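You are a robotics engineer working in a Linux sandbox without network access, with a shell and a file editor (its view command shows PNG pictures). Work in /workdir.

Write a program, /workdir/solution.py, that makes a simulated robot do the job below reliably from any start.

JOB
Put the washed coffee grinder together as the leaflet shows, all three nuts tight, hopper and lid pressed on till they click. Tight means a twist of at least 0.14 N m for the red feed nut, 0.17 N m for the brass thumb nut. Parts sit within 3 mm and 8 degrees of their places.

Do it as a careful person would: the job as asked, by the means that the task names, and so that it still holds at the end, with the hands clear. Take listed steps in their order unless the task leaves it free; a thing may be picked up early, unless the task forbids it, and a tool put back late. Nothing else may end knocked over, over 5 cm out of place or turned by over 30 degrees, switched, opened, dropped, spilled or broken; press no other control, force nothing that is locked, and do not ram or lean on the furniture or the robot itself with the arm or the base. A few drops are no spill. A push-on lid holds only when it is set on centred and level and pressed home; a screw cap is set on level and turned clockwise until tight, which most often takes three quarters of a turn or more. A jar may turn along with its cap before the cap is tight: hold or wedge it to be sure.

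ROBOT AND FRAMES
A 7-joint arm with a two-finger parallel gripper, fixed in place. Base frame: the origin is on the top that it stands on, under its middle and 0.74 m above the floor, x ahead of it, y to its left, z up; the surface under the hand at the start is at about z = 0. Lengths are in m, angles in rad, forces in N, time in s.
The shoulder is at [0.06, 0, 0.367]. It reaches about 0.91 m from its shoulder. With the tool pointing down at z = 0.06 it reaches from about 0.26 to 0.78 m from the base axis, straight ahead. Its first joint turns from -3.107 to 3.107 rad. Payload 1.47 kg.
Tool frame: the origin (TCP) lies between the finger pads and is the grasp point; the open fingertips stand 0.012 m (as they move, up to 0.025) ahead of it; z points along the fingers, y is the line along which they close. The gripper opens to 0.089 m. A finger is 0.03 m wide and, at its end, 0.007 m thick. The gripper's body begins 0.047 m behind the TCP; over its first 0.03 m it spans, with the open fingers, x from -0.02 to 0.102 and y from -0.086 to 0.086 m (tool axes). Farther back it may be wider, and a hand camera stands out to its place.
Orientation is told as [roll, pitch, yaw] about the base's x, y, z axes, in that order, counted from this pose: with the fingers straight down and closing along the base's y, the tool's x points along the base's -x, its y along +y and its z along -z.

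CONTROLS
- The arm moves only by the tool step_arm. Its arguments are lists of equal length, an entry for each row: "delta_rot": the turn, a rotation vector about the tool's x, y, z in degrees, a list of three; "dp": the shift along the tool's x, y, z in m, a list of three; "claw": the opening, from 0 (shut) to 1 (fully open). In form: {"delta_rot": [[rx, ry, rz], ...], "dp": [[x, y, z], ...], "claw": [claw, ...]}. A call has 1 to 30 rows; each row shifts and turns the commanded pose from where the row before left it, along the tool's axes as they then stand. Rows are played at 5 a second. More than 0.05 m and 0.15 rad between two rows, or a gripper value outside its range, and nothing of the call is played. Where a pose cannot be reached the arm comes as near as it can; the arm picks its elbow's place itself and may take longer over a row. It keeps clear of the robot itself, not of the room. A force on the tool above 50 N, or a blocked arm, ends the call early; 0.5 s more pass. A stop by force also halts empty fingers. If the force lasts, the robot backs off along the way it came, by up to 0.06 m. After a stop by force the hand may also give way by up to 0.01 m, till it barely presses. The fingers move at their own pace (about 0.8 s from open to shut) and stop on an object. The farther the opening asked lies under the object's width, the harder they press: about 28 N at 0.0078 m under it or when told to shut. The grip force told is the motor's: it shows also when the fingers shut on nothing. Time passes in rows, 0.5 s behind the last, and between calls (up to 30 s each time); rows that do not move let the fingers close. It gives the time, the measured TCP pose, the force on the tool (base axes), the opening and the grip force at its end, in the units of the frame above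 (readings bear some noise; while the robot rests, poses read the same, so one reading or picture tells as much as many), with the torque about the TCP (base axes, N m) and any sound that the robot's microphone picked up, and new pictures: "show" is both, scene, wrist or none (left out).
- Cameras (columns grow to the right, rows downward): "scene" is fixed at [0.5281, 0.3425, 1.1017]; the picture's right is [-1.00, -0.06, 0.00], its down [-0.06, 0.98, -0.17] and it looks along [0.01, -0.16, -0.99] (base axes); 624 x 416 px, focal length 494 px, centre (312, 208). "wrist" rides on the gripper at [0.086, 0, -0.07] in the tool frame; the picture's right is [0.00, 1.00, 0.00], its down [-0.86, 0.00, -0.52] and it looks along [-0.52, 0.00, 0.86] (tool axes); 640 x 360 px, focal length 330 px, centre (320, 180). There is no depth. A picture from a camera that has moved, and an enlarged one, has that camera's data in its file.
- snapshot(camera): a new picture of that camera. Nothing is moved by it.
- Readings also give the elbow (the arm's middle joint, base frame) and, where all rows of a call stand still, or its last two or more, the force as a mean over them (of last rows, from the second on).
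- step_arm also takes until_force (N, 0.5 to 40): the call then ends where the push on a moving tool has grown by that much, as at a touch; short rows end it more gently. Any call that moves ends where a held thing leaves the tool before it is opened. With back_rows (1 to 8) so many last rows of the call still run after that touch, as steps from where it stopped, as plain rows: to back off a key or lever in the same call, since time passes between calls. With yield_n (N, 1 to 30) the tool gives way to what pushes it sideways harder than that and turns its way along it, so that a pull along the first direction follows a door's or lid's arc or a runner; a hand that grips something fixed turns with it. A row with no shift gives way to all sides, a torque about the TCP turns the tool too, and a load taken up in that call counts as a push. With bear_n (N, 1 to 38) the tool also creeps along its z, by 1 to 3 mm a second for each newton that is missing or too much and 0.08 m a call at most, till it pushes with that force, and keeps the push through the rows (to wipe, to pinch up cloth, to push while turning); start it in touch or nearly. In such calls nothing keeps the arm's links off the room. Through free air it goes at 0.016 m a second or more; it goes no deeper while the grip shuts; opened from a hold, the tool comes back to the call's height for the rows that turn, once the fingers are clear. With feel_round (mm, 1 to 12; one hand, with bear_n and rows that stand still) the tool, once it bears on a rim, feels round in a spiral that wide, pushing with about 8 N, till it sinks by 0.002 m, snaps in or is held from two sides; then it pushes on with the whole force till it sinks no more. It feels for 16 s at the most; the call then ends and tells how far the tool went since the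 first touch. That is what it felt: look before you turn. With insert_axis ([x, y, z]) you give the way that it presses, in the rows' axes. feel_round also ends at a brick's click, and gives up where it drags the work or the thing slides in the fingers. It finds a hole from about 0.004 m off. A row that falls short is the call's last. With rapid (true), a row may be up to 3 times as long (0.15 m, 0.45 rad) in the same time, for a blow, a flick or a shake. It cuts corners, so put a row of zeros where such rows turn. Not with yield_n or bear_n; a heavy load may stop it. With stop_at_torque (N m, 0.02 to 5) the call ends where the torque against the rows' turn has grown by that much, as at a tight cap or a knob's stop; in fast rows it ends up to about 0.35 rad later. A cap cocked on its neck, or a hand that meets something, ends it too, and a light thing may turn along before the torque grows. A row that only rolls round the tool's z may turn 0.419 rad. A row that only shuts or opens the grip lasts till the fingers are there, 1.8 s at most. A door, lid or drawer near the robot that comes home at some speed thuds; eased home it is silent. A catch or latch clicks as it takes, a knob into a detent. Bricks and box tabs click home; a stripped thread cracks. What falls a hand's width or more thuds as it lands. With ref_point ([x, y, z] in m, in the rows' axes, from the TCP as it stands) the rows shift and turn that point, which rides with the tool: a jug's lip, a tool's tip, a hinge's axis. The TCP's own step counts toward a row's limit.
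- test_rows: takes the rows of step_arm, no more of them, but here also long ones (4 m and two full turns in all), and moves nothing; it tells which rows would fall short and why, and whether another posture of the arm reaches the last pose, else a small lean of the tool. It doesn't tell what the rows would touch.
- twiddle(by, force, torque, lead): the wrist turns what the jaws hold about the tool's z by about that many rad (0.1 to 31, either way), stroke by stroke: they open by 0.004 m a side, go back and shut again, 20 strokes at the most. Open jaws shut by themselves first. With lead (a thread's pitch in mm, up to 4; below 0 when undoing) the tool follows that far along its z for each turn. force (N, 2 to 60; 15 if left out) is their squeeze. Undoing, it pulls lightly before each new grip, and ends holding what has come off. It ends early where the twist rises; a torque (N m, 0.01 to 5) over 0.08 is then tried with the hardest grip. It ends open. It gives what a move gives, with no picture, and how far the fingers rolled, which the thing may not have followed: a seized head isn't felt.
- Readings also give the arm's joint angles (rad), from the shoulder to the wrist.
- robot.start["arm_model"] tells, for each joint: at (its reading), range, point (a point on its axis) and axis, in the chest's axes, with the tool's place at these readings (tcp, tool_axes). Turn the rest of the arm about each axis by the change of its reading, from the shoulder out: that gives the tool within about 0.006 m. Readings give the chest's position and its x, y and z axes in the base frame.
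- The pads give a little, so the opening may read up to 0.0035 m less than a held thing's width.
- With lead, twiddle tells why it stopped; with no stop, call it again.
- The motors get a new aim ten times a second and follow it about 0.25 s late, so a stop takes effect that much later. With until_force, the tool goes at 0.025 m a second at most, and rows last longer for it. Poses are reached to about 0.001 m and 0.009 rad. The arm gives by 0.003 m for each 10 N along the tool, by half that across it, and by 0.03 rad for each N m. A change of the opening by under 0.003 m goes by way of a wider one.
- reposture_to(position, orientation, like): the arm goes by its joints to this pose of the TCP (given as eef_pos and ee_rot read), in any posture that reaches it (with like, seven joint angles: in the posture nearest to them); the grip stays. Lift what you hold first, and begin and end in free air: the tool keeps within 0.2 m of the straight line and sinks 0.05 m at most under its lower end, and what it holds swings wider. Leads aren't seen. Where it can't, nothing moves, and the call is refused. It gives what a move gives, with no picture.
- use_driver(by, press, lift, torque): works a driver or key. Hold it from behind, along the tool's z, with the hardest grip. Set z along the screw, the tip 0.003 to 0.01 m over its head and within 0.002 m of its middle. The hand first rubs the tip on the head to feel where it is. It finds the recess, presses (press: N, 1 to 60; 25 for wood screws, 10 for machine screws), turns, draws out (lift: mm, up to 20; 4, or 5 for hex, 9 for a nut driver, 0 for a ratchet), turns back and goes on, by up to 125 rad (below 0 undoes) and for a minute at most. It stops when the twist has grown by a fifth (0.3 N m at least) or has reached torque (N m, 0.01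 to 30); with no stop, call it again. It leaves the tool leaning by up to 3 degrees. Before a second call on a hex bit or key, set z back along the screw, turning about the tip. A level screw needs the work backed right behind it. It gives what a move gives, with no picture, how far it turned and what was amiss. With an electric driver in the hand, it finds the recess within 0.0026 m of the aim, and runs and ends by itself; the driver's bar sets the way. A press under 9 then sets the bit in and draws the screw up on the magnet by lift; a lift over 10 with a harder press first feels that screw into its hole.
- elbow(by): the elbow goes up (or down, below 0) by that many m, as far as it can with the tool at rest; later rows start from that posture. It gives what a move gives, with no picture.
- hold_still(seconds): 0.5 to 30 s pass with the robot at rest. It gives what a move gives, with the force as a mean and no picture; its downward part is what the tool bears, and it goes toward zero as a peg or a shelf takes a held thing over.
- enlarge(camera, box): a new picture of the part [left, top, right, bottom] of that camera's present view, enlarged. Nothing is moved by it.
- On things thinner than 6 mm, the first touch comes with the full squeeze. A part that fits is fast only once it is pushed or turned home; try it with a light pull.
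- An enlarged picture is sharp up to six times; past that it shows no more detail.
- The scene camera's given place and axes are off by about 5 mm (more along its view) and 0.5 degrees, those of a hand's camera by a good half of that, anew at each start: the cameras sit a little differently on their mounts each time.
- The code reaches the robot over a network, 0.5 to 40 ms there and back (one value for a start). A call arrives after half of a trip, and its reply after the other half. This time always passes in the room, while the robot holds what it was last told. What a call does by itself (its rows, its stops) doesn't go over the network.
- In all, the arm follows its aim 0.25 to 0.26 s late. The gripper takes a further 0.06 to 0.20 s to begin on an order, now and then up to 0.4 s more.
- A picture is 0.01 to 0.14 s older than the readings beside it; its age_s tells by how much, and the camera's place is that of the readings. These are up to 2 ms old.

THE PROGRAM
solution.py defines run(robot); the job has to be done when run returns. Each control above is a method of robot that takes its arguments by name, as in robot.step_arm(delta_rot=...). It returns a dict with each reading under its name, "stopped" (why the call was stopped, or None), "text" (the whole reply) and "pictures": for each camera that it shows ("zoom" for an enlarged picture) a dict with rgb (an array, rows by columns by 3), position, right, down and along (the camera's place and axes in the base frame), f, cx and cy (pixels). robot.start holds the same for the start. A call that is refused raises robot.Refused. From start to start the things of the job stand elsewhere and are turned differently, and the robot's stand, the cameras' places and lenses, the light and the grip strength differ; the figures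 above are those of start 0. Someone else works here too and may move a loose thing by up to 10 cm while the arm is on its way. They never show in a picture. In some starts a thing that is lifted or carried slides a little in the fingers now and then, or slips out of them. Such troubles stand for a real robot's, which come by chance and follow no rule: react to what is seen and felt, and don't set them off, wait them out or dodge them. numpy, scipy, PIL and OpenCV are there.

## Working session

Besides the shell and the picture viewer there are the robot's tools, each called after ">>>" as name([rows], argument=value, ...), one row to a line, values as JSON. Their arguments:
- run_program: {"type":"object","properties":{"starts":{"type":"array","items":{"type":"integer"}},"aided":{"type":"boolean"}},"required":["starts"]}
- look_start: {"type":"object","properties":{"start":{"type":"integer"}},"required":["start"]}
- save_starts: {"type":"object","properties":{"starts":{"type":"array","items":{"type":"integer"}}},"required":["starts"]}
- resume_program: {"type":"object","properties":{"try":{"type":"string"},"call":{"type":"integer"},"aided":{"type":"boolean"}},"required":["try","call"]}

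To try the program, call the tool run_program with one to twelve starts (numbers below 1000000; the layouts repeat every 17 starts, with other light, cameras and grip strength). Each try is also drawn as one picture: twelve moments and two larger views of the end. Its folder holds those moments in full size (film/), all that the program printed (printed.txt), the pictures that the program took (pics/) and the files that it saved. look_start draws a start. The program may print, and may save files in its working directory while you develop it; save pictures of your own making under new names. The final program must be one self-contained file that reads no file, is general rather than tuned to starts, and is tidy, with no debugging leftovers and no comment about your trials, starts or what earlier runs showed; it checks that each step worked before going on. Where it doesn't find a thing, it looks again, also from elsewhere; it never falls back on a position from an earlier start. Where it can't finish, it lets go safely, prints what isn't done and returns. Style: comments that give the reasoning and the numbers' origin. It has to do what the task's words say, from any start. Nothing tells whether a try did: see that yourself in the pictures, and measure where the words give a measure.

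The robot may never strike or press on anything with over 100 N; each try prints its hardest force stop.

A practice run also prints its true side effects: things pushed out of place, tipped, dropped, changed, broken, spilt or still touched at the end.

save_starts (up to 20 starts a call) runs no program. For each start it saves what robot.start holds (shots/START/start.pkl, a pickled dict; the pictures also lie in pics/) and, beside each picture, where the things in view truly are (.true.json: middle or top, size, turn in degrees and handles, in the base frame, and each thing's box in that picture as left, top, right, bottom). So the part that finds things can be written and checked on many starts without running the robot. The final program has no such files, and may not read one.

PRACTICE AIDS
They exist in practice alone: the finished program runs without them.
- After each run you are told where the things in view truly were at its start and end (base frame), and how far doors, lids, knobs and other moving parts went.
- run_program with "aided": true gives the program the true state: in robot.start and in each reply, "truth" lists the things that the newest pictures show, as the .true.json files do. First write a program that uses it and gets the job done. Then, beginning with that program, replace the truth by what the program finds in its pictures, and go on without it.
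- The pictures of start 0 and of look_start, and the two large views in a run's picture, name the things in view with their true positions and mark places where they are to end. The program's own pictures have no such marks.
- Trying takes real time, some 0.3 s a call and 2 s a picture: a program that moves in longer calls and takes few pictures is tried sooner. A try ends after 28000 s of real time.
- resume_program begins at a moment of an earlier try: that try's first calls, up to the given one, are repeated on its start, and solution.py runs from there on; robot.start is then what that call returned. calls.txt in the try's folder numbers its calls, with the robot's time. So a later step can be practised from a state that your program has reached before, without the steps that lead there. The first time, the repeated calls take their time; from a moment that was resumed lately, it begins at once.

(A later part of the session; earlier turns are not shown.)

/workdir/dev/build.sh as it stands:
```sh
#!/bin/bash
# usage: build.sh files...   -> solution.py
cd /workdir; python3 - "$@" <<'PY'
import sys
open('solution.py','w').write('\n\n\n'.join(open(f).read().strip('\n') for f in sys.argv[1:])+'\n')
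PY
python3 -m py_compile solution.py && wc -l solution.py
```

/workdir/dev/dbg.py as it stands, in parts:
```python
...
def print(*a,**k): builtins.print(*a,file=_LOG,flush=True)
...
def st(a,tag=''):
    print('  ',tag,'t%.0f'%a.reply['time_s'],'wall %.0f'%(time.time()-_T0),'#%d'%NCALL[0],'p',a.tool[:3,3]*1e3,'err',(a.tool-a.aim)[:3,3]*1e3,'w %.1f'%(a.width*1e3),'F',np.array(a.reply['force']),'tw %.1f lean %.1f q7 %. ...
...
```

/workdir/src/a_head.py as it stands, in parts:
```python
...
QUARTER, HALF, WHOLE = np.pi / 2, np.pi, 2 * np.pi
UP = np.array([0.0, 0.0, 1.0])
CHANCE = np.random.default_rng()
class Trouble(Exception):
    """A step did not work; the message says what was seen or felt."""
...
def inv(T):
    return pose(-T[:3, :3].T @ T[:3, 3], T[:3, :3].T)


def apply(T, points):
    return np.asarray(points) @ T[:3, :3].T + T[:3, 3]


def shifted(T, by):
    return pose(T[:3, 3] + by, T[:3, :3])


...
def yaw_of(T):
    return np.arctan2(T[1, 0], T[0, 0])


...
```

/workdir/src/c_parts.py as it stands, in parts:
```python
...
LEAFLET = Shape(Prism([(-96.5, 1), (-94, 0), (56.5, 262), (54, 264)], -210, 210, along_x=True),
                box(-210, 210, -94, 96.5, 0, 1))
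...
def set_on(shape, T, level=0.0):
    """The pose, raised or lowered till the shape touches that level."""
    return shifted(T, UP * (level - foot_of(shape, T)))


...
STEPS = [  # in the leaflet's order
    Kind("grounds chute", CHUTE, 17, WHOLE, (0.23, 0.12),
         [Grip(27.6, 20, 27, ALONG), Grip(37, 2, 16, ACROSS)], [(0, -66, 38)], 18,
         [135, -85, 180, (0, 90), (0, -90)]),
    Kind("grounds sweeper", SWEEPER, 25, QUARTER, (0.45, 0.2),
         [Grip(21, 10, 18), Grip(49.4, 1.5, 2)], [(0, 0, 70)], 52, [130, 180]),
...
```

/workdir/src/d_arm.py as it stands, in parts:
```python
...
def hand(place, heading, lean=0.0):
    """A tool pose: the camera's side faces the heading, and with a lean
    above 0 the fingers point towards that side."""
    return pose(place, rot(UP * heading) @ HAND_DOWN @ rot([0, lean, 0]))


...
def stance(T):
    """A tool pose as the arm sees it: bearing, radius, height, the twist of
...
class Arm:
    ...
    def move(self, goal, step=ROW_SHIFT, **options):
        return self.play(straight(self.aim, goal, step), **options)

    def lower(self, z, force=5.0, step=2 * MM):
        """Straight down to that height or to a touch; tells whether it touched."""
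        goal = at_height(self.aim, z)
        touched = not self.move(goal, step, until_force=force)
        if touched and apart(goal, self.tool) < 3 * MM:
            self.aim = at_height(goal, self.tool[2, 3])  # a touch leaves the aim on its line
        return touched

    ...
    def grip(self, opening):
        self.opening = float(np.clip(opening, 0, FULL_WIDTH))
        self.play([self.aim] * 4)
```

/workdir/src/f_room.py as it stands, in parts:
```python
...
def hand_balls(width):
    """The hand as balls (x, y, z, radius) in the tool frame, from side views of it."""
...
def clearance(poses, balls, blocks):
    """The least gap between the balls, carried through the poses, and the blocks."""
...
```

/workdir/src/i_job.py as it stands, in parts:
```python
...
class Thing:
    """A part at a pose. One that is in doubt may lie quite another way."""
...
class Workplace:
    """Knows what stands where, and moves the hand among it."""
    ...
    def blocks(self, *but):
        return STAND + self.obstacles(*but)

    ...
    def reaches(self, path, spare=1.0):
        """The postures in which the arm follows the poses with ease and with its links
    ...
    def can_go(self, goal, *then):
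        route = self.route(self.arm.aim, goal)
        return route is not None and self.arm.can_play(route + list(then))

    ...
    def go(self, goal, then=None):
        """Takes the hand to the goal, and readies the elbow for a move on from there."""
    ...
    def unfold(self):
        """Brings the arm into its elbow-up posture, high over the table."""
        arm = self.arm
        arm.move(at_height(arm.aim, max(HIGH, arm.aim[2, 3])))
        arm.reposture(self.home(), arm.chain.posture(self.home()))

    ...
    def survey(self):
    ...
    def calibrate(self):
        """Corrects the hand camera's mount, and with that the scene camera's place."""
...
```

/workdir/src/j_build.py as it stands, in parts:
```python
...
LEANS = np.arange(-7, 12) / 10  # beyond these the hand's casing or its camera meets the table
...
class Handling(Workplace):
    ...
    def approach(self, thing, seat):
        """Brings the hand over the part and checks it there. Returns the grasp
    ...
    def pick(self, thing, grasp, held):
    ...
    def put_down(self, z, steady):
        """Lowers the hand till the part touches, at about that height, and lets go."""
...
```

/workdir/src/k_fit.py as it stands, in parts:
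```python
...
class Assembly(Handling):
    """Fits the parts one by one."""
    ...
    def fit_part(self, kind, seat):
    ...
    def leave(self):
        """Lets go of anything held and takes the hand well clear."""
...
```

```bash
cd /workdir; d=$(ls -d runs/043* | tail -1); echo $d; grep -v "swung\|^   fit[0-9]" $d/log.txt | cut -c1-200 | head -60
```

```text
runs/043_start11
     > t900.8 z 221.9 w 88.7  {'stops so far': '1, the hardest at 50 N'}
     > t902.2 z 371.7 w 88.7  {'stops so far': '1, the hardest at 50 N'}
     > t904.6 z 370.1 w 88.7  {'stops so far': '1, the hardest at 50 N'}
['spacer sleeve', 'grinder lid', 'bean hopper', 'spacer sleeve', 'brass thumb nut', 'ring burr', 'throat plate', 'burr carrier', 'brass thumb nut', 'orange scale ring']
     > t910.4 z 123.6 w 29.6  {'stops so far': '1, the hardest at 50 N'}
     > t911.4 z 122.6 w 29.6  {'stops so far': '1, the hardest at 50 N'}
     > t912.9 z 122.7 w 29.6  {'stops so far': '1, the hardest at 50 N'}
     > t913.8 z 120.6 w 29.6  {'stops so far': '1, the hardest at 50 N'}
     > t917.9 z 31.1 w 29.6  {'stops so far': '1, the hardest at 50 N'}
     > t918.6 z 29.1 w 29.6  {'stops so far': '1, the hardest at 50 N'}
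     > t919.3 z 29.0 w 29.6  {'stops so far': '1, the hardest at 50 N'}
     > t920.1 z 29.7 w 29.6  {'stops so far': '1, the hardest at 50 N'}
     > t920.8 z 29.9 w 29.6  {'stops so far': '1, the hardest at 50 N'}
     > t921.5 z 30.0 w 29.6  {'stops so far': '1, the hardest at 50 N'}
     > t923.2 z 29.9 w 18.5  {'stops so far': '1, the hardest at 50 N'}
     > t924.3 z 29.9 w 18.5  {'stops so far': '1, the hardest at 50 N'}
     > t925.8 z 122.0 w 18.5  {'stops so far': '1, the hardest at 50 N'}
   picked spacer sleeve t926 wall 923 #27 p [ 365.5 -160.5  122. ] err [-1.06  0.16  0.  ] w 18.5 F [-0.6 -0.8  0.7] tw -0.0 lean 0.0 q7 0.0
     > t928.5 z 191.0 w 18.5  {'stops so far': '1, the hardest at 50 N'}
     > t929.5 z 190.9 w 18.5  {'stops so far': '1, the hardest at 50 N'}
     > t930.3 z 190.9 w 18.5  {'stops so far': '1, the hardest at 50 N'}
     > t931.3 z 190.9 w 18.5  {'stops so far': '1, the hardest at 50 N'}
   in hand True moved [-0.11 -0.06  0.06] r[ 0.13 -0.03  0.  ]
     > t932.4 z 168.4 w 18.5  {'stops so far': '1, the hardest at 50 N'}
     > t933.1 z 168.0 w 18.5  {'stops so far': '1, the hardest at 50 N'}
     > t933.9 z 168.1 w 18.5  {'stops so far': '1, the hardest at 50 N'}
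     > t934.6 z 168.2 w 18.5  {'stops so far': '1, the hardest at 50 N'}
     > t935.3 z 168.0 w 18.5  {'stops so far': '1, the hardest at 50 N'}
   over t935 [-59.44   0.45 137.93] r[   0.37   -0.2  -165.04] F [-0.2 -0.5  0.4]
     > t938.3 z 147.5 w 18.5 stopped in row 13: touch {'stops so far': '1, the hardest at 50 N'}
   lowered t938 [-60.42   0.07 117.43] r[   0.21   -0.13 -165.04] F [-0.4 -0.4  0.1]
     > t939.4 z 147.4 w 18.5  {'stops so far': '1, the hardest at 50 N'}
     > t940.5 z 145.1 w 18.5  {'stops so far': '1, the hardest at 50 N'}
     > t941.2 z 145.2 w 18.5  {'stops so far': '1, the hardest at 50 N'}
   spiral True 3 (-60.4,0.1,117.3|3,1,4|-0.02) (-60.2,-0.1,115.0|0,0,-0|0.02) (-60.2,-0.1,115.1|0,-0,0|-0.02)
     > t944.5 z 123.3 w 18.5 stopped in row 14: touch {'stops so far': '1, the hardest at 50 N'}
   lowered t944 [-60.03   0.4   93.23] r[   0.21   -0.13 -165.04] F [-0.1  0.1  0.9]
     > t945.7 z 123.3 w 18.5  {'stops so far': '1, the hardest at 50 N'}
     > t946.8 z 123.3 w 18.5  {'stops so far': '1, the hardest at 50 N'}
     > t947.9 z 123.2 w 18.5  {'stops so far': '1, the hardest at 50 N'}
     > t949.0 z 123.2 w 18.5  {'stops so far': '1, the hardest at 50 N'}
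     > t950.1 z 123.2 w 18.5  {'stops so far': '1, the hardest at 50 N'}
     > t951.2 z 123.2 w 18.5  {'stops so far': '1, the hardest at 50 N'}
     > t952.3 z 123.3 w 18.5  {'stops so far': '1, the hardest at 50 N'}
     > t953.4 z 123.3 w 18.5  {'stops so far': '1, the hardest at 50 N'}
     > t954.5 z 123.3 w 18.5  {'stops so far': '1, the hardest at 50 N'}
     > t955.6 z 123.3 w 18.5  {'stops so far': '1, the hardest at 50 N'}
     > t956.8 z 123.2 w 18.5  {'stops so far': '1, the hardest at 50 N'}
     > t957.9 z 123.2 w 18.5  {'stops so far': '1, the hardest at 50 N'}
     > t959.0 z 123.2 w 18.5  {'stops so far': '1, the hardest at 50 N'}
     > t960.1 z 123.2 w 18.5  {'stops so far': '1, the hardest at 50 N'}
     > t961.2 z 123.2 w 18.5  {'stops so far': '1, the hardest at 50 N'}
     > t962.3 z 123.2 w 18.5  {'stops so far': '1, the hardest at 50 N'}
     > t963.4 z 123.3 w 18.5  {'stops so far': '1, the hardest at 50 N'}
     > t964.5 z 123.3 w 18.5  {'stops so far': '1, the hardest at 50 N'}
     > t965.6 z 123.3 w 18.5  {'stops so far': '1, the hardest at 50 N'}
     > t966.7 z 123.3 w 18.5  {'stops so far': '1, the hardest at 50 N'}
     > t967.9 z 123.8 w 18.5  {'stops so far': '1, the hardest at 50 N'}
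     > t969.0 z 123.8 w 18.5  {'stops so far': '1, the hardest at 50 N'}
     > t970.1 z 123.7 w 18.5  {'stops so far': '1, the hardest at 50 N'}
```

```bash
cd /workdir; cat > dev/x_roll.py <<'EOF'

def _lay(job,kind,x0):
    global LEANS
    a=job.arm; keep=LEANS; LEANS=np.array([-.6])
    try:
        for t in [t for t in job.loose if t.kind is kind]:
            f=job.approach(t,kind.seats[0])
            if f: job.pick(t,*f[:2]); break
    finally: LEANS=keep
    held=job.held; L=job.leaflet
    for x,turn in itertools.product(sorted(np.arange(-.16,.17,.02),key=lambda x:abs(x-x0)),(0,HALF)):
        h=yaw_of(L)+turn; spot=apply(L,(x,-.15,0)); T=hand((0,0,0),h,.97)@held.pose
        T=set_on(kind.shape,shifted(T,spot-apply(T,kind.shape.weight))); goal=T@inv(held.pose)
        goal=shifted(goal,UP*max(0,.001-apply(goal,hand_balls(.02)[:,:3])[:,2].min()))
        p0=hand(apply(L,(x,-.18,.03)),h); p1=hand(apply(L,(x,-.115,.03)),h)
        if abs(stance(goal)[3])<2.2 and clearance([goal,p0],hand_balls(.03),job.blocks())>.002 and job.reaches([shifted(goal,.09*UP),goal]) and job.reaches([p0,p1]) and job.can_go(shifted(goal,.09*UP)): break
    else: raise Trouble('no spot')
    job.go(shifted(goal,.09*UP)); job.put_down(goal[2,3]+.003,False); a.grip(0)
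    job.go(shifted(p0,.08*UP)); a.lower(.03,step=.004); a.move(p1,step=.002,until_force=2.5); st(a,'ROLLED x %.2f y %.1f'%(x,(inv(L)@a.tool)[1,3]*1e3))
    a.move(shifted(a.aim,-.002*L[:3,1])); a.move(shifted(a.aim,.1*UP),step=.01); job.loose[-1].pose=shifted(job.loose[-1].pose,.045*L[:3,1])
_ex2=Workplace.examine
def _e2(self,kind,*g):
    r=_ex2(self,kind,*g)
    if r: print('   AT LEAFLET',apply(inv(self.leaflet)@r.pose,kind.shape.weight)*1e3,'axis',(inv(self.leaflet)@r.pose)[:3,2])
    return r
Workplace.examine=_e2
def run(robot):
    job=Assembly(robot); job.unfold(); job.survey(); job.calibrate(); kind=STEPS[4]
    try:
        _lay(job,kind,CHANCE.uniform(-.05,.16)); job.loose=[t for t in job.loose if t.kind is not kind or t.doubt]; job.fitted.append(Thing(kind,kind.seats[1]))
        job.fit_part(kind,kind.seats[0]); print('fitted')
    except Trouble as t: print(t)
    job.leave()
ATTEMPTS=2
EOF
dev/build.sh src/*.py dev/dbg.py dev/x_roll.py
```

```text
2689 solution.py
```

>>> run_program(starts=[0,3,4,8,11,16], aided=true)

```text
start 0: the program ran to its end; ended at 97 s after 70 calls; force stops 0; side effects: none; picture: runs/044_start0/film.png
truly, at the start (base frame, m): grinder base middle [0.371, 0.076, 0.068], turned 91.0 degrees; grounds sweeper middle [0.544, 0.2, 0.01], turned 5.0 degrees; cone burr middle [0.615, 0.178, 0.009], turned -43.0 degrees; spacer sleeve middle [0.458, 0.223, 0.01], turned -65.0 degrees; spacer sleeve middle [0.366, 0.218, 0.01], turned -15.0 degrees; burr carrier middle [0.507, 0.041, 0.017], turned 107.0 degrees; ring burr middle [0.842, 0.0, 0.011], turned 112.0 degrees; throat plate middle [0.681, 0.007, 0.011], turned 109.0 degrees; orange scale ring middle [0.444, -0.115, 0.007], turned -146.0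 degrees; grounds chute middle [0.409, -0.041, 0.016], turned 111.0 degrees; red feed nut middle [0.691, 0.17, 0.01], turned 111.0 degrees; brass thumb nut middle [0.219, 0.128, 0.008], turned -148.0 degrees; brass thumb nut middle [0.204, -0.045, 0.008], turned 1.0 degrees; bean hopper middle [0.203, 0.299, 0.034], turned -81.0 degrees; grinder lid middle [0.294, 0.217, 0.013], turned -6.0 degrees; leaflet middle [0.733, -0.214, 0.133], turned -176.0 degrees
truly, at the end (base frame, m): grinder base middle [0.371, 0.076, 0.068], turned 91.0 degrees; grounds sweeper middle [0.544, 0.2, 0.01], turned 5.0 degrees; cone burr middle [0.615, 0.178, 0.009], turned -43.0 degrees; spacer sleeve middle [0.459, 0.226, 0.01], turned -65.0 degrees; spacer sleeve middle [0.366, 0.218, 0.01], turned -15.0 degrees; burr carrier middle [0.507, 0.041, 0.017], turned 107.0 degrees; ring burr middle [0.842, 0.0, 0.011], turned 112.0 degrees; throat plate middle [0.681, 0.007, 0.011], turned 109.0 degrees; orange scale ring middle [0.444, -0.115, 0.007], turned -146.0 degrees; grounds chute middle [0.409, -0.041, 0.016], turned 111.0 degrees; red feed nut middle [0.691, 0.17, 0.01], turned 111.0 degrees; brass thumb nut middle [0.219, 0.128, 0.008], turned -148.0 degrees; brass thumb nut middle [0.204, -0.045, 0.008], turned 1.0 degrees; bean hopper middle [0.203, 0.299, 0.034], turned -81.0 degrees; grinder lid middle [0.294, 0.217, 0.013], turned -6.0 degrees

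start 3: the program ran to its end; ended at 102 s after 74 calls; force stops 0; side effects: none; picture: runs/044_start3/film.png
truly, at the start (base frame, m): grinder base middle [0.421, 0.311, 0.068], turned 60.0 degrees; grounds sweeper middle [0.642, 0.339, 0.01], turned -3.0 degrees; cone burr middle [0.522, 0.168, 0.009], turned -171.0 degrees; spacer sleeve middle [0.549, 0.275, 0.01], turned 117.0 degrees; spacer sleeve middle [0.136, 0.278, 0.01], turned -174.0 degrees; burr carrier middle [0.696, 0.173, 0.017], turned 122.0 degrees; ring burr middle [0.863, 0.14, 0.011], turned 169.0 degrees; throat plate middle [0.432, 0.121, 0.011], turned 65.0 degrees; orange scale ring middle [0.238, 0.26, 0.007], turned -3.0 degrees; grounds chute middle [0.279, 0.154, 0.016], turned 149.0 degrees; red feed nut middle [0.775, 0.334, 0.01], turned -50.0 degrees; brass thumb nut middle [0.207, 0.336, 0.008], turned -68.0 degrees; brass thumb nut middle [0.287, 0.07, 0.008], turned 159.0 degrees; bean hopper middle [-0.008, 0.329, 0.034], turned -165.0 degrees; grinder lid middle [0.096, 0.353, 0.013], turned -167.0 degrees; leaflet middle [0.671, -0.122, 0.133], turned 170.0 degrees
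truly, at the end (base frame, m): grinder base middle [0.421, 0.311, 0.068], turned 60.0 degrees; grounds sweeper middle [0.642, 0.339, 0.01], turned -3.0 degrees; cone burr middle [0.522, 0.168, 0.009], turned -171.0 degrees; spacer sleeve middle [0.558, 0.265, 0.01], turned -124.0 degrees; spacer sleeve middle [0.136, 0.278, 0.01], turned -174.0 degrees; burr carrier middle [0.696, 0.173, 0.017], turned 122.0 degrees; ring burr middle [0.863, 0.14, 0.011], turned 169.0 degrees; throat plate middle [0.432, 0.121, 0.011], turned 65.0 degrees; orange scale ring middle [0.238, 0.26, 0.007], turned -3.0 degrees; grounds chute middle [0.279, 0.154, 0.016], turned 149.0 degrees; red feed nut middle [0.775, 0.334, 0.01], turned -50.0 degrees; brass thumb nut middle [0.207, 0.336, 0.008], turned -68.0 degrees; brass thumb nut middle [0.287, 0.07, 0.008], turned 159.0 degrees; bean hopper middle [-0.008, 0.329, 0.034], turned -165.0 degrees; grinder lid middle [0.096, 0.353, 0.013], turned -167.0 degrees; leaflet middle [0.671, -0.122, 0.133], turned 170.0 degrees

start 4: the program ran to its end; ended at 94 s after 70 calls; force stops 0; side effects: none; picture: runs/044_start4/film.png
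truly, at the start (base frame, m): grinder base middle [0.339, -0.092, 0.068], turned 104.0 degrees; grounds sweeper middle [0.396, -0.247, 0.01], turned 108.0 degrees; cone burr middle [0.577, -0.086, 0.009], turned 33.0 degrees; spacer sleeve middle [0.365, 0.077, 0.01], turned 135.0 degrees; spacer sleeve middle [0.179, -0.041, 0.01], turned -81.0 degrees; burr carrier middle [0.57, -0.228, 0.017], turned 129.0 degrees; ring burr middle [0.469, -0.329, 0.011], turned 149.0 degrees; throat plate middle [0.638, -0.385, 0.011], turned 24.0 degrees; orange scale ring middle [0.532, 0.025, 0.007], turned 41.0 degrees; grounds chute middle [0.249, 0.198, 0.016], turned -27.0 degrees; red feed nut middle [0.662, -0.224, 0.01], turned 175.0 degrees; brass thumb nut middle [0.157, 0.286, 0.008], turned -55.0 degrees; brass thumb nut middle [0.332, 0.197, 0.008], turned -137.0 degrees; bean hopper middle [0.417, 0.152, 0.034], turned -173.0 degrees; grinder lid middle [0.292, 0.134, 0.013], turned 80.0 degrees; leaflet middle [0.383, -0.501, 0.133], turned 132.0 degrees
truly, at the end (base frame, m): grinder base middle [0.339, -0.092, 0.068], turned 104.0 degrees; grounds sweeper middle [0.396, -0.247, 0.01], turned 108.0 degrees; cone burr middle [0.577, -0.086, 0.009], turned 33.0 degrees; spacer sleeve middle [0.476, -0.067, 0.01], turned -174.0 degrees; spacer sleeve middle [0.179, -0.041, 0.01], turned -81.0 degrees; burr carrier middle [0.57, -0.228, 0.017], turned 129.0 degrees; ring burr middle [0.469, -0.329, 0.011], turned 149.0 degrees; throat plate middle [0.638, -0.385, 0.011], turned 24.0 degrees; orange scale ring middle [0.532, 0.025, 0.007], turned 41.0 degrees; grounds chute middle [0.249, 0.198, 0.016], turned -27.0 degrees; red feed nut middle [0.662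, -0.224, 0.01], turned 175.0 degrees; brass thumb nut middle [0.157, 0.286, 0.008], turned -55.0 degrees; brass thumb nut middle [0.332, 0.197, 0.008], turned -137.0 degrees; bean hopper middle [0.417, 0.152, 0.034], turned -173.0 degrees; grinder lid middle [0.292, 0.134, 0.013], turned 80.0 degrees; leaflet middle [0.383, -0.501, 0.133], turned 132.0 degrees

start 8: the program ran to its end; ended at 116 s after 102 calls; force stops 0; side effects: none; picture: runs/044_start8/film.png
truly, at the start (base frame, m): grinder base middle [0.399, -0.184, 0.068], turned 103.0 degrees; grounds sweeper middle [0.744, -0.197, 0.01], turned -47.0 degrees; cone burr middle [0.519, -0.4, 0.009], turned 155.0 degrees; spacer sleeve middle [0.304, 0.184, 0.01], turned -50.0 degrees; spacer sleeve middle [0.245, -0.053, 0.01], turned -43.0 degrees; burr carrier middle [0.625, -0.132, 0.017], turned -150.0 degrees; ring burr middle [0.812, -0.271, 0.011], turned 178.0 degrees; throat plate middle [0.574, -0.321, 0.011], turned -42.0 degrees; orange scale ring middle [0.352, 0.082, 0.007], turned 29.0 degrees; grounds chute middle [0.335, -0.006, 0.016], turned -105.0 degrees; red feed nut middle [0.673, -0.224, 0.01], turned -165.0 degrees; brass thumb nut middle [0.17, 0.281, 0.008], turned -37.0 degrees; brass thumb nut middle [0.548, -0.048, 0.008], turned 177.0 degrees; bean hopper middle [0.262, 0.148, 0.034], turned 38.0 degrees; grinder lid middle [0.463, 0.004, 0.013], turned 178.0 degrees
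truly, at the end (base frame, m): grinder base middle [0.399, -0.184, 0.068], turned 103.0 degrees; grounds sweeper middle [0.744, -0.197, 0.01], turned -47.0 degrees; cone burr middle [0.519, -0.4, 0.009], turned 155.0 degrees; spacer sleeve middle [0.265, 0.28, 0.01], turned -40.0 degrees; spacer sleeve middle [0.245, -0.053, 0.01], turned -43.0 degrees; burr carrier middle [0.625, -0.132, 0.017], turned -150.0 degrees; ring burr middle [0.812, -0.271, 0.011], turned 178.0 degrees; throat plate middle [0.574, -0.321, 0.011], turned -42.0 degrees; orange scale ring middle [0.352, 0.082, 0.007], turned 29.0 degrees; grounds chute middle [0.335, -0.006, 0.016], turned -105.0 degrees; red feed nut middle [0.673, -0.224, 0.01], turned -165.0 degrees; brass thumb nut middle [0.17, 0.281, 0.008], turned -37.0 degrees; brass thumb nut middle [0.548, -0.048, 0.008], turned 177.0 degrees; bean hopper middle [0.262, 0.148, 0.034], turned 38.0 degrees; grinder lid middle [0.463, 0.004, 0.013], turned 178.0 degrees; leaflet middle [0.417, -0.515, 0.133], turned 138.0 degrees

start 11: the program ran to its end; ended at 88 s after 69 calls; force stops 0; side effects: none; picture: runs/044_start11/film.png
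truly, at the start (base frame, m): grinder base middle [0.431, -0.307, 0.068], turned 151.0 degrees; grounds sweeper middle [0.813, -0.355, 0.01], turned 101.0 degrees; cone burr middle [0.487, -0.178, 0.009], turned -141.0 degrees; spacer sleeve middle [0.431, 0.035, 0.01], turned 21.0 degrees; spacer sleeve middle [0.36, -0.165, 0.01], turned -71.0 degrees; burr carrier middle [0.697, -0.463, 0.017], turned 102.0 degrees; ring burr middle [0.725, -0.271, 0.011], turned -67.0 degrees; throat plate middle [0.597, -0.209, 0.011], turned 56.0 degrees; orange scale ring middle [0.263, -0.193, 0.007], turned 5.0 degrees; grounds chute middle [0.182, -0.084, 0.016], turned 84.0 degrees; red feed nut middle [0.524, -0.437, 0.01], turned -160.0 degrees; brass thumb nut middle [0.439, -0.053, 0.008], turned 111.0 degrees; brass thumb nut middle [0.311, 0.15, 0.008], turned -24.0 degrees; bean hopper middle [0.363, -0.029, 0.034], turned 29.0 degrees; grinder lid middle [0.326, 0.056, 0.013], turned 28.0 degrees
truly, at the end (base frame, m): grinder base middle [0.431, -0.307, 0.068], turned 151.0 degrees; grounds sweeper middle [0.813, -0.355, 0.01], turned 101.0 degrees; cone burr middle [0.487, -0.178, 0.009], turned -141.0 degrees; spacer sleeve middle [0.53, -0.076, 0.01], turned 12.0 degrees; spacer sleeve middle [0.36, -0.165, 0.01], turned -71.0 degrees; burr carrier middle [0.697, -0.463, 0.017], turned 102.0 degrees; ring burr middle [0.725, -0.271, 0.011], turned -67.0 degrees; throat plate middle [0.597, -0.209, 0.011], turned 56.0 degrees; orange scale ring middle [0.263, -0.193, 0.007], turned 5.0 degrees; grounds chute middle [0.182, -0.084, 0.016], turned 84.0 degrees; red feed nut middle [0.524, -0.437, 0.01], turned -160.0 degrees; brass thumb nut middle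 [0.439, -0.053, 0.008], turned 111.0 degrees; brass thumb nut middle [0.311, 0.15, 0.008], turned -24.0 degrees; bean hopper middle [0.363, -0.029, 0.034], turned 29.0 degrees; grinder lid middle [0.326, 0.056, 0.013], turned 28.0 degrees

start 16: the program ran to its end; ended at 91 s after 69 calls; force stops 0; side effects: none; picture: runs/044_start16/film.png
truly, at the start (base frame, m): grinder base middle [0.501, 0.122, 0.068], turned -177.0 degrees; grounds sweeper middle [0.618, 0.303, 0.01], turned 11.0 degrees; cone burr middle [0.594, 0.233, 0.009], turned 106.0 degrees; spacer sleeve middle [0.756, 0.265, 0.01], turned 77.0 degrees; spacer sleeve middle [0.613, 0.053, 0.01], turned -118.0 degrees; burr carrier middle [0.716, 0.183, 0.017], turned -168.0 degrees; ring burr middle [0.859, 0.185, 0.011], turned -126.0 degrees; throat plate middle [0.749, 0.081, 0.011], turned -167.0 degrees; orange scale ring middle [0.457, -0.039, 0.007], turned 175.0 degrees; grounds chute middle [0.342, 0.19, 0.016], turned 79.0 degrees; red feed nut middle [0.622, -0.048, 0.01], turned 153.0 degrees; brass thumb nut middle [0.408, 0.227, 0.008], turned 151.0 degrees; brass thumb nut middle [0.387, 0.312, 0.008], turned 44.0 degrees; bean hopper middle [0.34, 0.116, 0.034], turned -157.0 degrees; grinder lid middle [0.198, 0.091, 0.013], turned -173.0 degrees
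truly, at the end (base frame, m): grinder base middle [0.501, 0.122, 0.068], turned -177.0 degrees; grounds sweeper middle [0.618, 0.303, 0.01], turned 11.0 degrees; cone burr middle [0.594, 0.233, 0.009], turned 106.0 degrees; spacer sleeve middle [0.502, 0.291, 0.01], turned -25.0 degrees; spacer sleeve middle [0.613, 0.053, 0.01], turned -118.0 degrees; burr carrier middle [0.716, 0.183, 0.017], turned -168.0 degrees; ring burr middle [0.859, 0.185, 0.011], turned -126.0 degrees; throat plate middle [0.749, 0.081, 0.011], turned -167.0 degrees; orange scale ring middle [0.457, -0.039, 0.007], turned 175.0 degrees; grounds chute middle [0.342, 0.19, 0.016], turned 79.0 degrees; red feed nut middle [0.622, -0.048, 0.01], turned 153.0 degrees; brass thumb nut middle [0.408, 0.227, 0.008], turned 151.0 degrees; brass thumb nut middle [0.387, 0.312, 0.008], turned 44.0 degrees; bean hopper middle [0.34, 0.116, 0.034], turned -157.0 degrees; grinder lid middle [0.198, 0.091, 0.013], turned -173.0 degrees
```

```bash
cd /workdir; for d in runs/044*; do echo == $d; grep -v "swung\|^   fit[0-9]\|spiral\|lowered\|MOVED\|^     >" $d/log.txt | cut -c1-170 | tail -n +6 | head -24; done
```

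```text
== runs/044_start0
   picked spacer sleeve t76 wall 123 #59 p [503.7 249.7 126.7] err [-1.24 -0.02  0.6 ] w 17.8 F [-0.6 -0.5  0. ] tw 0.0 lean -0.6 q7 -0.1
no spot
   recover t76 wall 123 #59 p [503.7 249.7 126.7] err [-1.24 -0.02  0.6 ] w 17.8 F [-0.6 -0.5  0. ] tw 0.0 lean -0.6 q7 -0.1
   in hand True moved [-0.07 -0.05  0.12] r[ 0.09  0.05 -0.06]
   set down tilt 0 t91 wall 149 #67 p [462.1 226.9 124.1] err [ 0.02 -1.16  1.48] w 29.5 F [-1.  -1.1 -0.3] tw 0.0 lean -0.6 q7 -0.1
== runs/044_start11
   picked spacer sleeve t72 wall 118 #60 p [483.5  36.7 127.4] err [-0.69  1.67  1.3 ] w 17.7 F [0.2 0.  0. ] tw -0.1 lean -0.6 q7 0.2
no spot
   recover t72 wall 118 #60 p [483.5  36.7 127.4] err [-0.69  1.67  1.3 ] w 17.7 F [0.2 0.  0. ] tw -0.1 lean -0.6 q7 0.2
   in hand True moved [-1.98  0.06  2.11] r[ 0.03 -0.42 -0.02]
   set down tilt 0 t85 wall 139 #68 p [533.4 -76.4 125.4] err [ 0.4 -0.7 -0.6] w 30.3 F [-0.7 -0.3 -0.1] tw -0.0 lean -0.6 q7 0.1
== runs/044_start16
   picked spacer sleeve t70 wall 113 #60 p [716.  302.4 123.2] err [-1.99 -0.23 -2.9 ] w 17.4 F [-0.5  0.8  0. ] tw 1.9 lean -0.6 q7 -1.4
no spot
   recover t70 wall 113 #60 p [716.  302.4 123.2] err [-1.99 -0.23 -2.9 ] w 17.4 F [-0.5  0.8  0. ] tw 1.9 lean -0.6 q7 -1.4
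   in hand True moved [-0.26 -0.05  0.27] r[ 0.04 -0.1  -0.03]
   set down tilt 0 t88 wall 146 #68 p [503.5 292.4 126. ] err [0.8 1.1 0. ] w 29.2 F [ 0.  -0.3 -1.1] tw 0.0 lean -0.6 q7 0.0
== runs/044_start3
   picked spacer sleeve t79 wall 125 #64 p [586.3 236.9 125.4] err [-0.4   0.37 -0.7 ] w 17.9 F [-0.8  0.3 -0.6] tw -1.2 lean -0.6 q7 0.7
no spot
   recover t79 wall 125 #64 p [586.3 236.9 125.4] err [-0.4   0.37 -0.7 ] w 17.9 F [-0.8  0.3 -0.6] tw -1.2 lean -0.6 q7 0.7
   in hand True moved [ 0.01  0.05 -0.03] r[-0.15 -0.09  0.1 ]
   set down tilt 0 t97 wall 155 #72 p [559.5 268.3 125.7] err [-0.05 -0.51 -0.1 ] w 29.9 F [ 0.2  0.2 -0.2] tw 0.8 lean -0.6 q7 -0.6
== runs/044_start4
   picked spacer sleeve t74 wall 121 #61 p [391.2  28.5 126.8] err [-0.67 -1.28  0.7 ] w 18.1 F [-0.2  0.6 -0.2] tw -1.1 lean -0.6 q7 0.5
no spot
   recover t74 wall 121 #61 p [391.2  28.5 126.8] err [-0.67 -1.28  0.7 ] w 18.1 F [-0.2  0.6 -0.2] tw -1.1 lean -0.6 q7 0.5
   in hand True moved [-1.55 -0.05  1.47] r[-0.05 -0.33  0.03]
   set down tilt 0 t90 wall 147 #69 p [480.  -67.1 125.1] err [-0.05  0.08 -0.8 ] w 30.2 F [-0.5 -0.3  0.3] tw -0.0 lean -0.6 q7 0.1
== runs/044_start8
   picked spacer sleeve t94 wall 173 #89 p [341.4 222.5 126.7] err [-0.25  0.18  0.6 ] w 17.3 F [-0.7  0.3  0.3] tw 0.1 lean -0.6 q7 0.1
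no spot
   recover t94 wall 173 #89 p [341.4 222.5 126.7] err [-0.25  0.18  0.6 ] w 17.3 F [-0.7  0.3  0.3] tw 0.1 lean -0.6 q7 0.1
   in hand True moved [-1.78 -0.1   1.69] r[ 0.09 -0.87 -0.07]
   set down tilt 0 t110 wall 201 #99 p [267.1 281.9 127.3] err [0.16 0.27 0.7 ] w 29.6 F [0.5 0.1 1.1] tw 0.0 lean -0.6 q7 0.0
```

```bash
cd /workdir; ls; ls src dev old; wc -l src/*.py solution.py; cat dev/build.sh; diff -r old/src_042 src
```

```text
__pycache__
dev
mont.py
old
pics
runs
shots
solution.py
src
start0
dev:
base0.py
build.sh
cands.py
common.py
dbg.py
ed.py
ev.sh
fit_base.py
fit_base2.py
fit_base3.py
fit_base4.py
fit_base5.py
fit_parts.py
lg.sh
shapefit.py
t_cal.py
t_dead.py
t_deck.py
t_edge.py
t_far.py
t_hand.py
t_kin.py
t_leaf.py
t_links.py
t_links2.py
t_mount.py
t_moved.py
t_null.py
t_open.py
t_plan.py
t_regrasp.py
t_rests.py
t_right.py
t_roll.py
t_scan.py
t_search0.py
t_seat.py
t_wall.py
tidy.py
x_drop.py
x_feel.py
x_first.py
x_hand.py
x_high.py
x_motion.py
x_null.py
x_pop.py
x_pull.py
x_raw.py
x_resume.py
x_roll.py
x_short.py
x_survey.py
x_swing.py

old:
final_042.py
src_015
src_041
src_042

src:
a_head.py
b_shapes.py
c_parts.py
d_arm.py
e_sight.py
f_room.py
g_scan.py
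h_eyes.py
i_job.py
j_build.py
k_fit.py
    95 src/a_head.py
   161 src/b_shapes.py
   151 src/c_parts.py
   293 src/d_arm.py
   141 src/e_sight.py
    92 src/f_room.py
   264 src/g_scan.py
    65 src/h_eyes.py
   501 src/i_job.py
   436 src/j_build.py
   302 src/k_fit.py
  2689 solution.py
  5190 total
#!/bin/bash
# usage: build.sh files...   -> solution.py
cd /workdir; python3 - "$@" <<'PY'
import sys
open('solution.py','w').write('\n\n\n'.join(open(f).read().strip('\n') for f in sys.argv[1:])+'\n')
PY
python3 -m py_compile solution.py && wc -l solution.py
diff -r old/src_042/c_parts.py src/c_parts.py
112,114c112,114
< def set_on(shape, T):
<     """The pose, raised or lowered till the shape touches the table."""
<     return shifted(T, -UP * foot_of(shape, T))
---
> def set_on(shape, T, level=0.0):
>     """The pose, raised or lowered till the shape touches that level."""
>     return shifted(T, UP * (level - foot_of(shape, T)))
116a117,121
> def upended(shape, T):
>     return T @ pose((0, 0, shape.height), rot([HALF, 0, 0]))
> 
> 
> DECK = 70 * MM  # the top of the base's body
diff -r old/src_042/f_room.py src/f_room.py
38c38
<         blocks.append(Block(T, (-0.08, -0.045, 0), (0.08, 0.055, 0.07)))
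---
>         blocks.append(Block(T, (-0.08, -0.045, 0), (0.08, 0.055, DECK)))
diff -r old/src_042/i_job.py src/i_job.py
59,60c59,62
<         things = [(t.kind.shape, t.pose) for t in self.loose if t not in but]
<         return things + self.grinder() + [(LEAFLET, self.leaflet)] * (self.leaflet is not None)
---
>         things = [(t.kind.shape, t.pose) for t in self.loose if t not in but] + self.grinder()
>         if self.leaflet is not None and LEAFLET not in but:
>             things.append((LEAFLET, self.leaflet))
>         return things
239a242
>             hidden |= any(b.distance(np.linspace(before, eye)).min() == 0 for b in STAND)
440c443,444
<         middle, on_table = apply(guesses[0], shape.weight), foot_of(shape, guesses[0]) < 0.025
---
>         middle, foot = apply(guesses[0], shape.weight), foot_of(shape, guesses[0])
>         on_table, on_deck = foot < 0.025, abs(foot - DECK) < 8 * MM
448c452,453
<             afloat = min(abs(foot_of(shape, T)) / (4 * MM), 1) * on_table
---
>             gap = (foot_of(shape, T) - DECK * on_deck) * (on_table or on_deck)
>             afloat = min(abs(gap) / (4 * MM), 1)
450a456,457
>         if on_deck:
>             guesses += [set_on(shape, T, DECK) for T in (guesses[0], upended(shape, guesses[0]))]
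465c472
<             T = T @ pose((0, 0, shape.height), HAND_DOWN)
---
>             T = upended(shape, T)
480c487
<                        (-0.08, -0.05, 0.07), (0.08, 0.06, top)) if pictures else []
---
>                        (-0.08, -0.05, DECK), (0.08, 0.06, top)) if pictures else []
diff -r old/src_042/j_build.py src/j_build.py
362c362,364
<         shape, balls, blocks = thing.kind.shape, hand_balls(0), self.blocks(thing)
---
>         shape, balls = thing.kind.shape, hand_balls(0)
>         # The fingers go by feel here, so they do without the margin before the leaflet.
>         blocks = self.blocks(thing, LEAFLET) + blocks_of(LEAFLET, self.leaflet @ flat(0, 0.01))
367c369
<                 self.shifts(thing), (0, 9 * MM, -9 * MM), (0, 0.3, -0.3, 0.6, -0.6, 0.9), (1, -1)):
---
>                 self.shifts(thing), (0, 9, -9, 15, -15), (0, 0.3, -0.3, 0.6, -0.6, 0.9), (1, -1)):
369c371
<             tips = apply(flat(x, y, heading, z), (aside, 0, 15 * MM * abs(np.sin(lean))))
---
>             tips = apply(flat(x, y, heading, z), (aside * MM, 0, 15 * MM * abs(np.sin(lean))))
```

```bash
cd /workdir; export OMP_NUM_THREADS=1; dev/build.sh src/*.py; python3 dev/tidy.py; sed -n 355,395p src/j_build.py; grep -n "self.leaflet" src/*.py; nproc
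```

```text
2503 solution.py
word 258 # origin is under its axis, at its foot. The base's x runs through its studs,
unused def run
unused local contours {'step', 'eye'}
attrs never read []
['print("%s: %s" % (kind.name, trouble))', 'print("fitted: %s" % steps.pop(0)[0].name)', 'print("stopped: %s" % trouble)', 'print("while leaving: %s" % trouble)', 'print("not done: %s" % ", ".join(kind.name for kind, _ in steps))', 'print("the grinder is assembled")']
        for shift in shifts[np.argsort(costs + CHANCE.uniform(0, 0.02, len(costs)))]:
            if all((hazards(k * shift) < hazards(0) + 1).all() for k in (0.1, 0.3, 0.6, 1)):
                yield shift

    def pushes(self, thing):
        """Tool poses from which the flat of the shut fingers can push the part, each with
        the shift. They push low on a standing part, so that it slides, high on a fallen one."""
        shape, balls = thing.kind.shape, hand_balls(0)
        # The fingers go by feel here, so they do without the margin before the leaflet.
        blocks = self.blocks(thing, LEAFLET) + blocks_of(LEAFLET, self.leaflet @ flat(0, 0.01))
        own, heights = blocks_of(shape, thing.pose), thing.points()[:, 2]
        z = max(heights.min() + 3 * MM, (heights.max() - 0.015) * (not stands(thing.pose)))
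        x, y, _ = apply(thing.pose, shape.weight)
        for shift, aside, lean, side in itertools.product(
                self.shifts(thing), (0, 9, -9, 15, -15), (0, 0.3, -0.3, 0.6, -0.6, 0.9), (1, -1)):
            heading = np.arctan2(shift[1], shift[0]) + side * QUARTER
            tips = apply(flat(x, y, heading, z), (aside * MM, 0, 15 * MM * abs(np.sin(lean))))
            T = hand(tips, heading, lean) @ pose(-UP * tip_reach(0))
            if abs(stance(T)[3]) > MAX_TWIST:
                continue
            for back in np.arange(0, 0.15, 3 * MM):
                start = shifted(T, -back * shift / norm(shift))
                way = straight(shifted(start, HOVER * UP), start, 0.012)
                if clearance(way, balls, own) > 3 * MM:
                    break
            way += straight(start, shifted(start, shift), 0.012)
            if clearance(way, balls, blocks) > 3 * MM and self.reaches(way[::2]):
                yield start, shift

    def push_clear(self, thing):
        """Pushes the part out of its corner, with less than the 5 N that shift the base."""
        arm = self.arm
        for start, shift in itertools.islice(self.pushes(thing), 30):
            hover = shifted(start, HOVER * UP)
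            if self.can_go(hover, start, shifted(start, shift)):
                arm.grip(0)
                self.go(hover, then=start)
                if not arm.lower(start[2, 3], force=4, step=4 * MM):
                    arm.move(shifted(start, shift), step=5 * MM, until_force=4)
                    thing.pose = shifted(thing.pose, (arm.tool - start)[:3, 3] * [1, 1, 0])
                    arm.move(shifted(arm.aim, -0.1 * (arm.aim - start)[:3, 3]))
src/i_job.py:42:        self.leaflet = self.base = None
src/i_job.py:43:        self.leaflet_score = 0.5  # the least that counts as a find
src/i_job.py:60:        if self.leaflet is not None and LEAFLET not in but:
src/i_job.py:61:            things.append((LEAFLET, self.leaflet))
src/i_job.py:67:        if self.leaflet is None:
src/i_job.py:70:            yaws = [yaw_of(self.leaflet) + wrap(self.lengthwise - yaw_of(self.leaflet), QUARTER)]
src/i_job.py:71:            inside = np.vstack([self.table, apply(self.leaflet, LEAFLET.points)])
src/i_job.py:127:        lowest = HIGH if self.leaflet is None else min(start[2, 3], goal[2, 3])
src/i_job.py:291:        if self.leaflet_score < PLAIN:
src/i_job.py:293:            if score > self.leaflet_score:
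src/i_job.py:294:                self.leaflet_score, self.leaflet, self.afar[LEAFLET] = score, T, afar
src/i_job.py:327:        while self.base is None or self.leaflet_score < PLAIN or len(self.loose) < parts:
src/i_job.py:332:        if self.base is None or self.leaflet is None:
src/i_job.py:359:            self.leaflet = shifted(self.leaflet, -error * self.afar[LEAFLET])
src/j_build.py:364:        blocks = self.blocks(thing, LEAFLET) + blocks_of(LEAFLET, self.leaflet @ flat(0, 0.01))
1
```

```bash
cd /workdir; export OMP_NUM_THREADS=1; (timeout 150 python3 dev/t_kin.py 7 0 3 5 > /tmp/k1.txt 2>&1 &) ; FALL=1 timeout 150 python3 dev/t_kin.py 8 2 9 > /tmp/k2.txt 2>&1; sleep 5; tail -n 12 /tmp/k1.txt /tmp/k2.txt
```

```text
==> /tmp/k1.txt <==
0 7 q3max 0.81 psimax 0.45 q2min -0.72 room 74(orange scale ring) rep 20 calls 204 12s q5 1.5 q6 0.0
3 7 q3max 0.56 psimax 0.38 q2min -0.60 room 97(ring burr) rep 20 calls 221 15s q5 1.9 q6 -0.0
5 7 q3max 0.72 psimax 0.35 q2min -0.61 room 76(spacer sleeve) rep 11 calls 207 13s q5 1.8 q6 -0.1

==> /tmp/k2.txt <==
2 8 q3max 0.85 psimax 0.73 q2min -0.81 room 28(orange scale ring) rep 66 calls 337 25s views 26; q5 2.1 q6 -0.1
9 8 q3max 0.82 psimax 0.63 q2min -0.75 room 54(grinder lid) rep 35 calls 292 22s views 24; q5 1.9 q6 0.1
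```

```bash
cd /workdir; cp solution.py old/final_045.py; rm -rf old/src_045; cp -r src old/src_045; grep -n "dbg\|truth\|open(" solution.py | head; md5sum solution.py
```

```text
5db1400062f9eafcfee39402a6fe7b4f  solution.py
```

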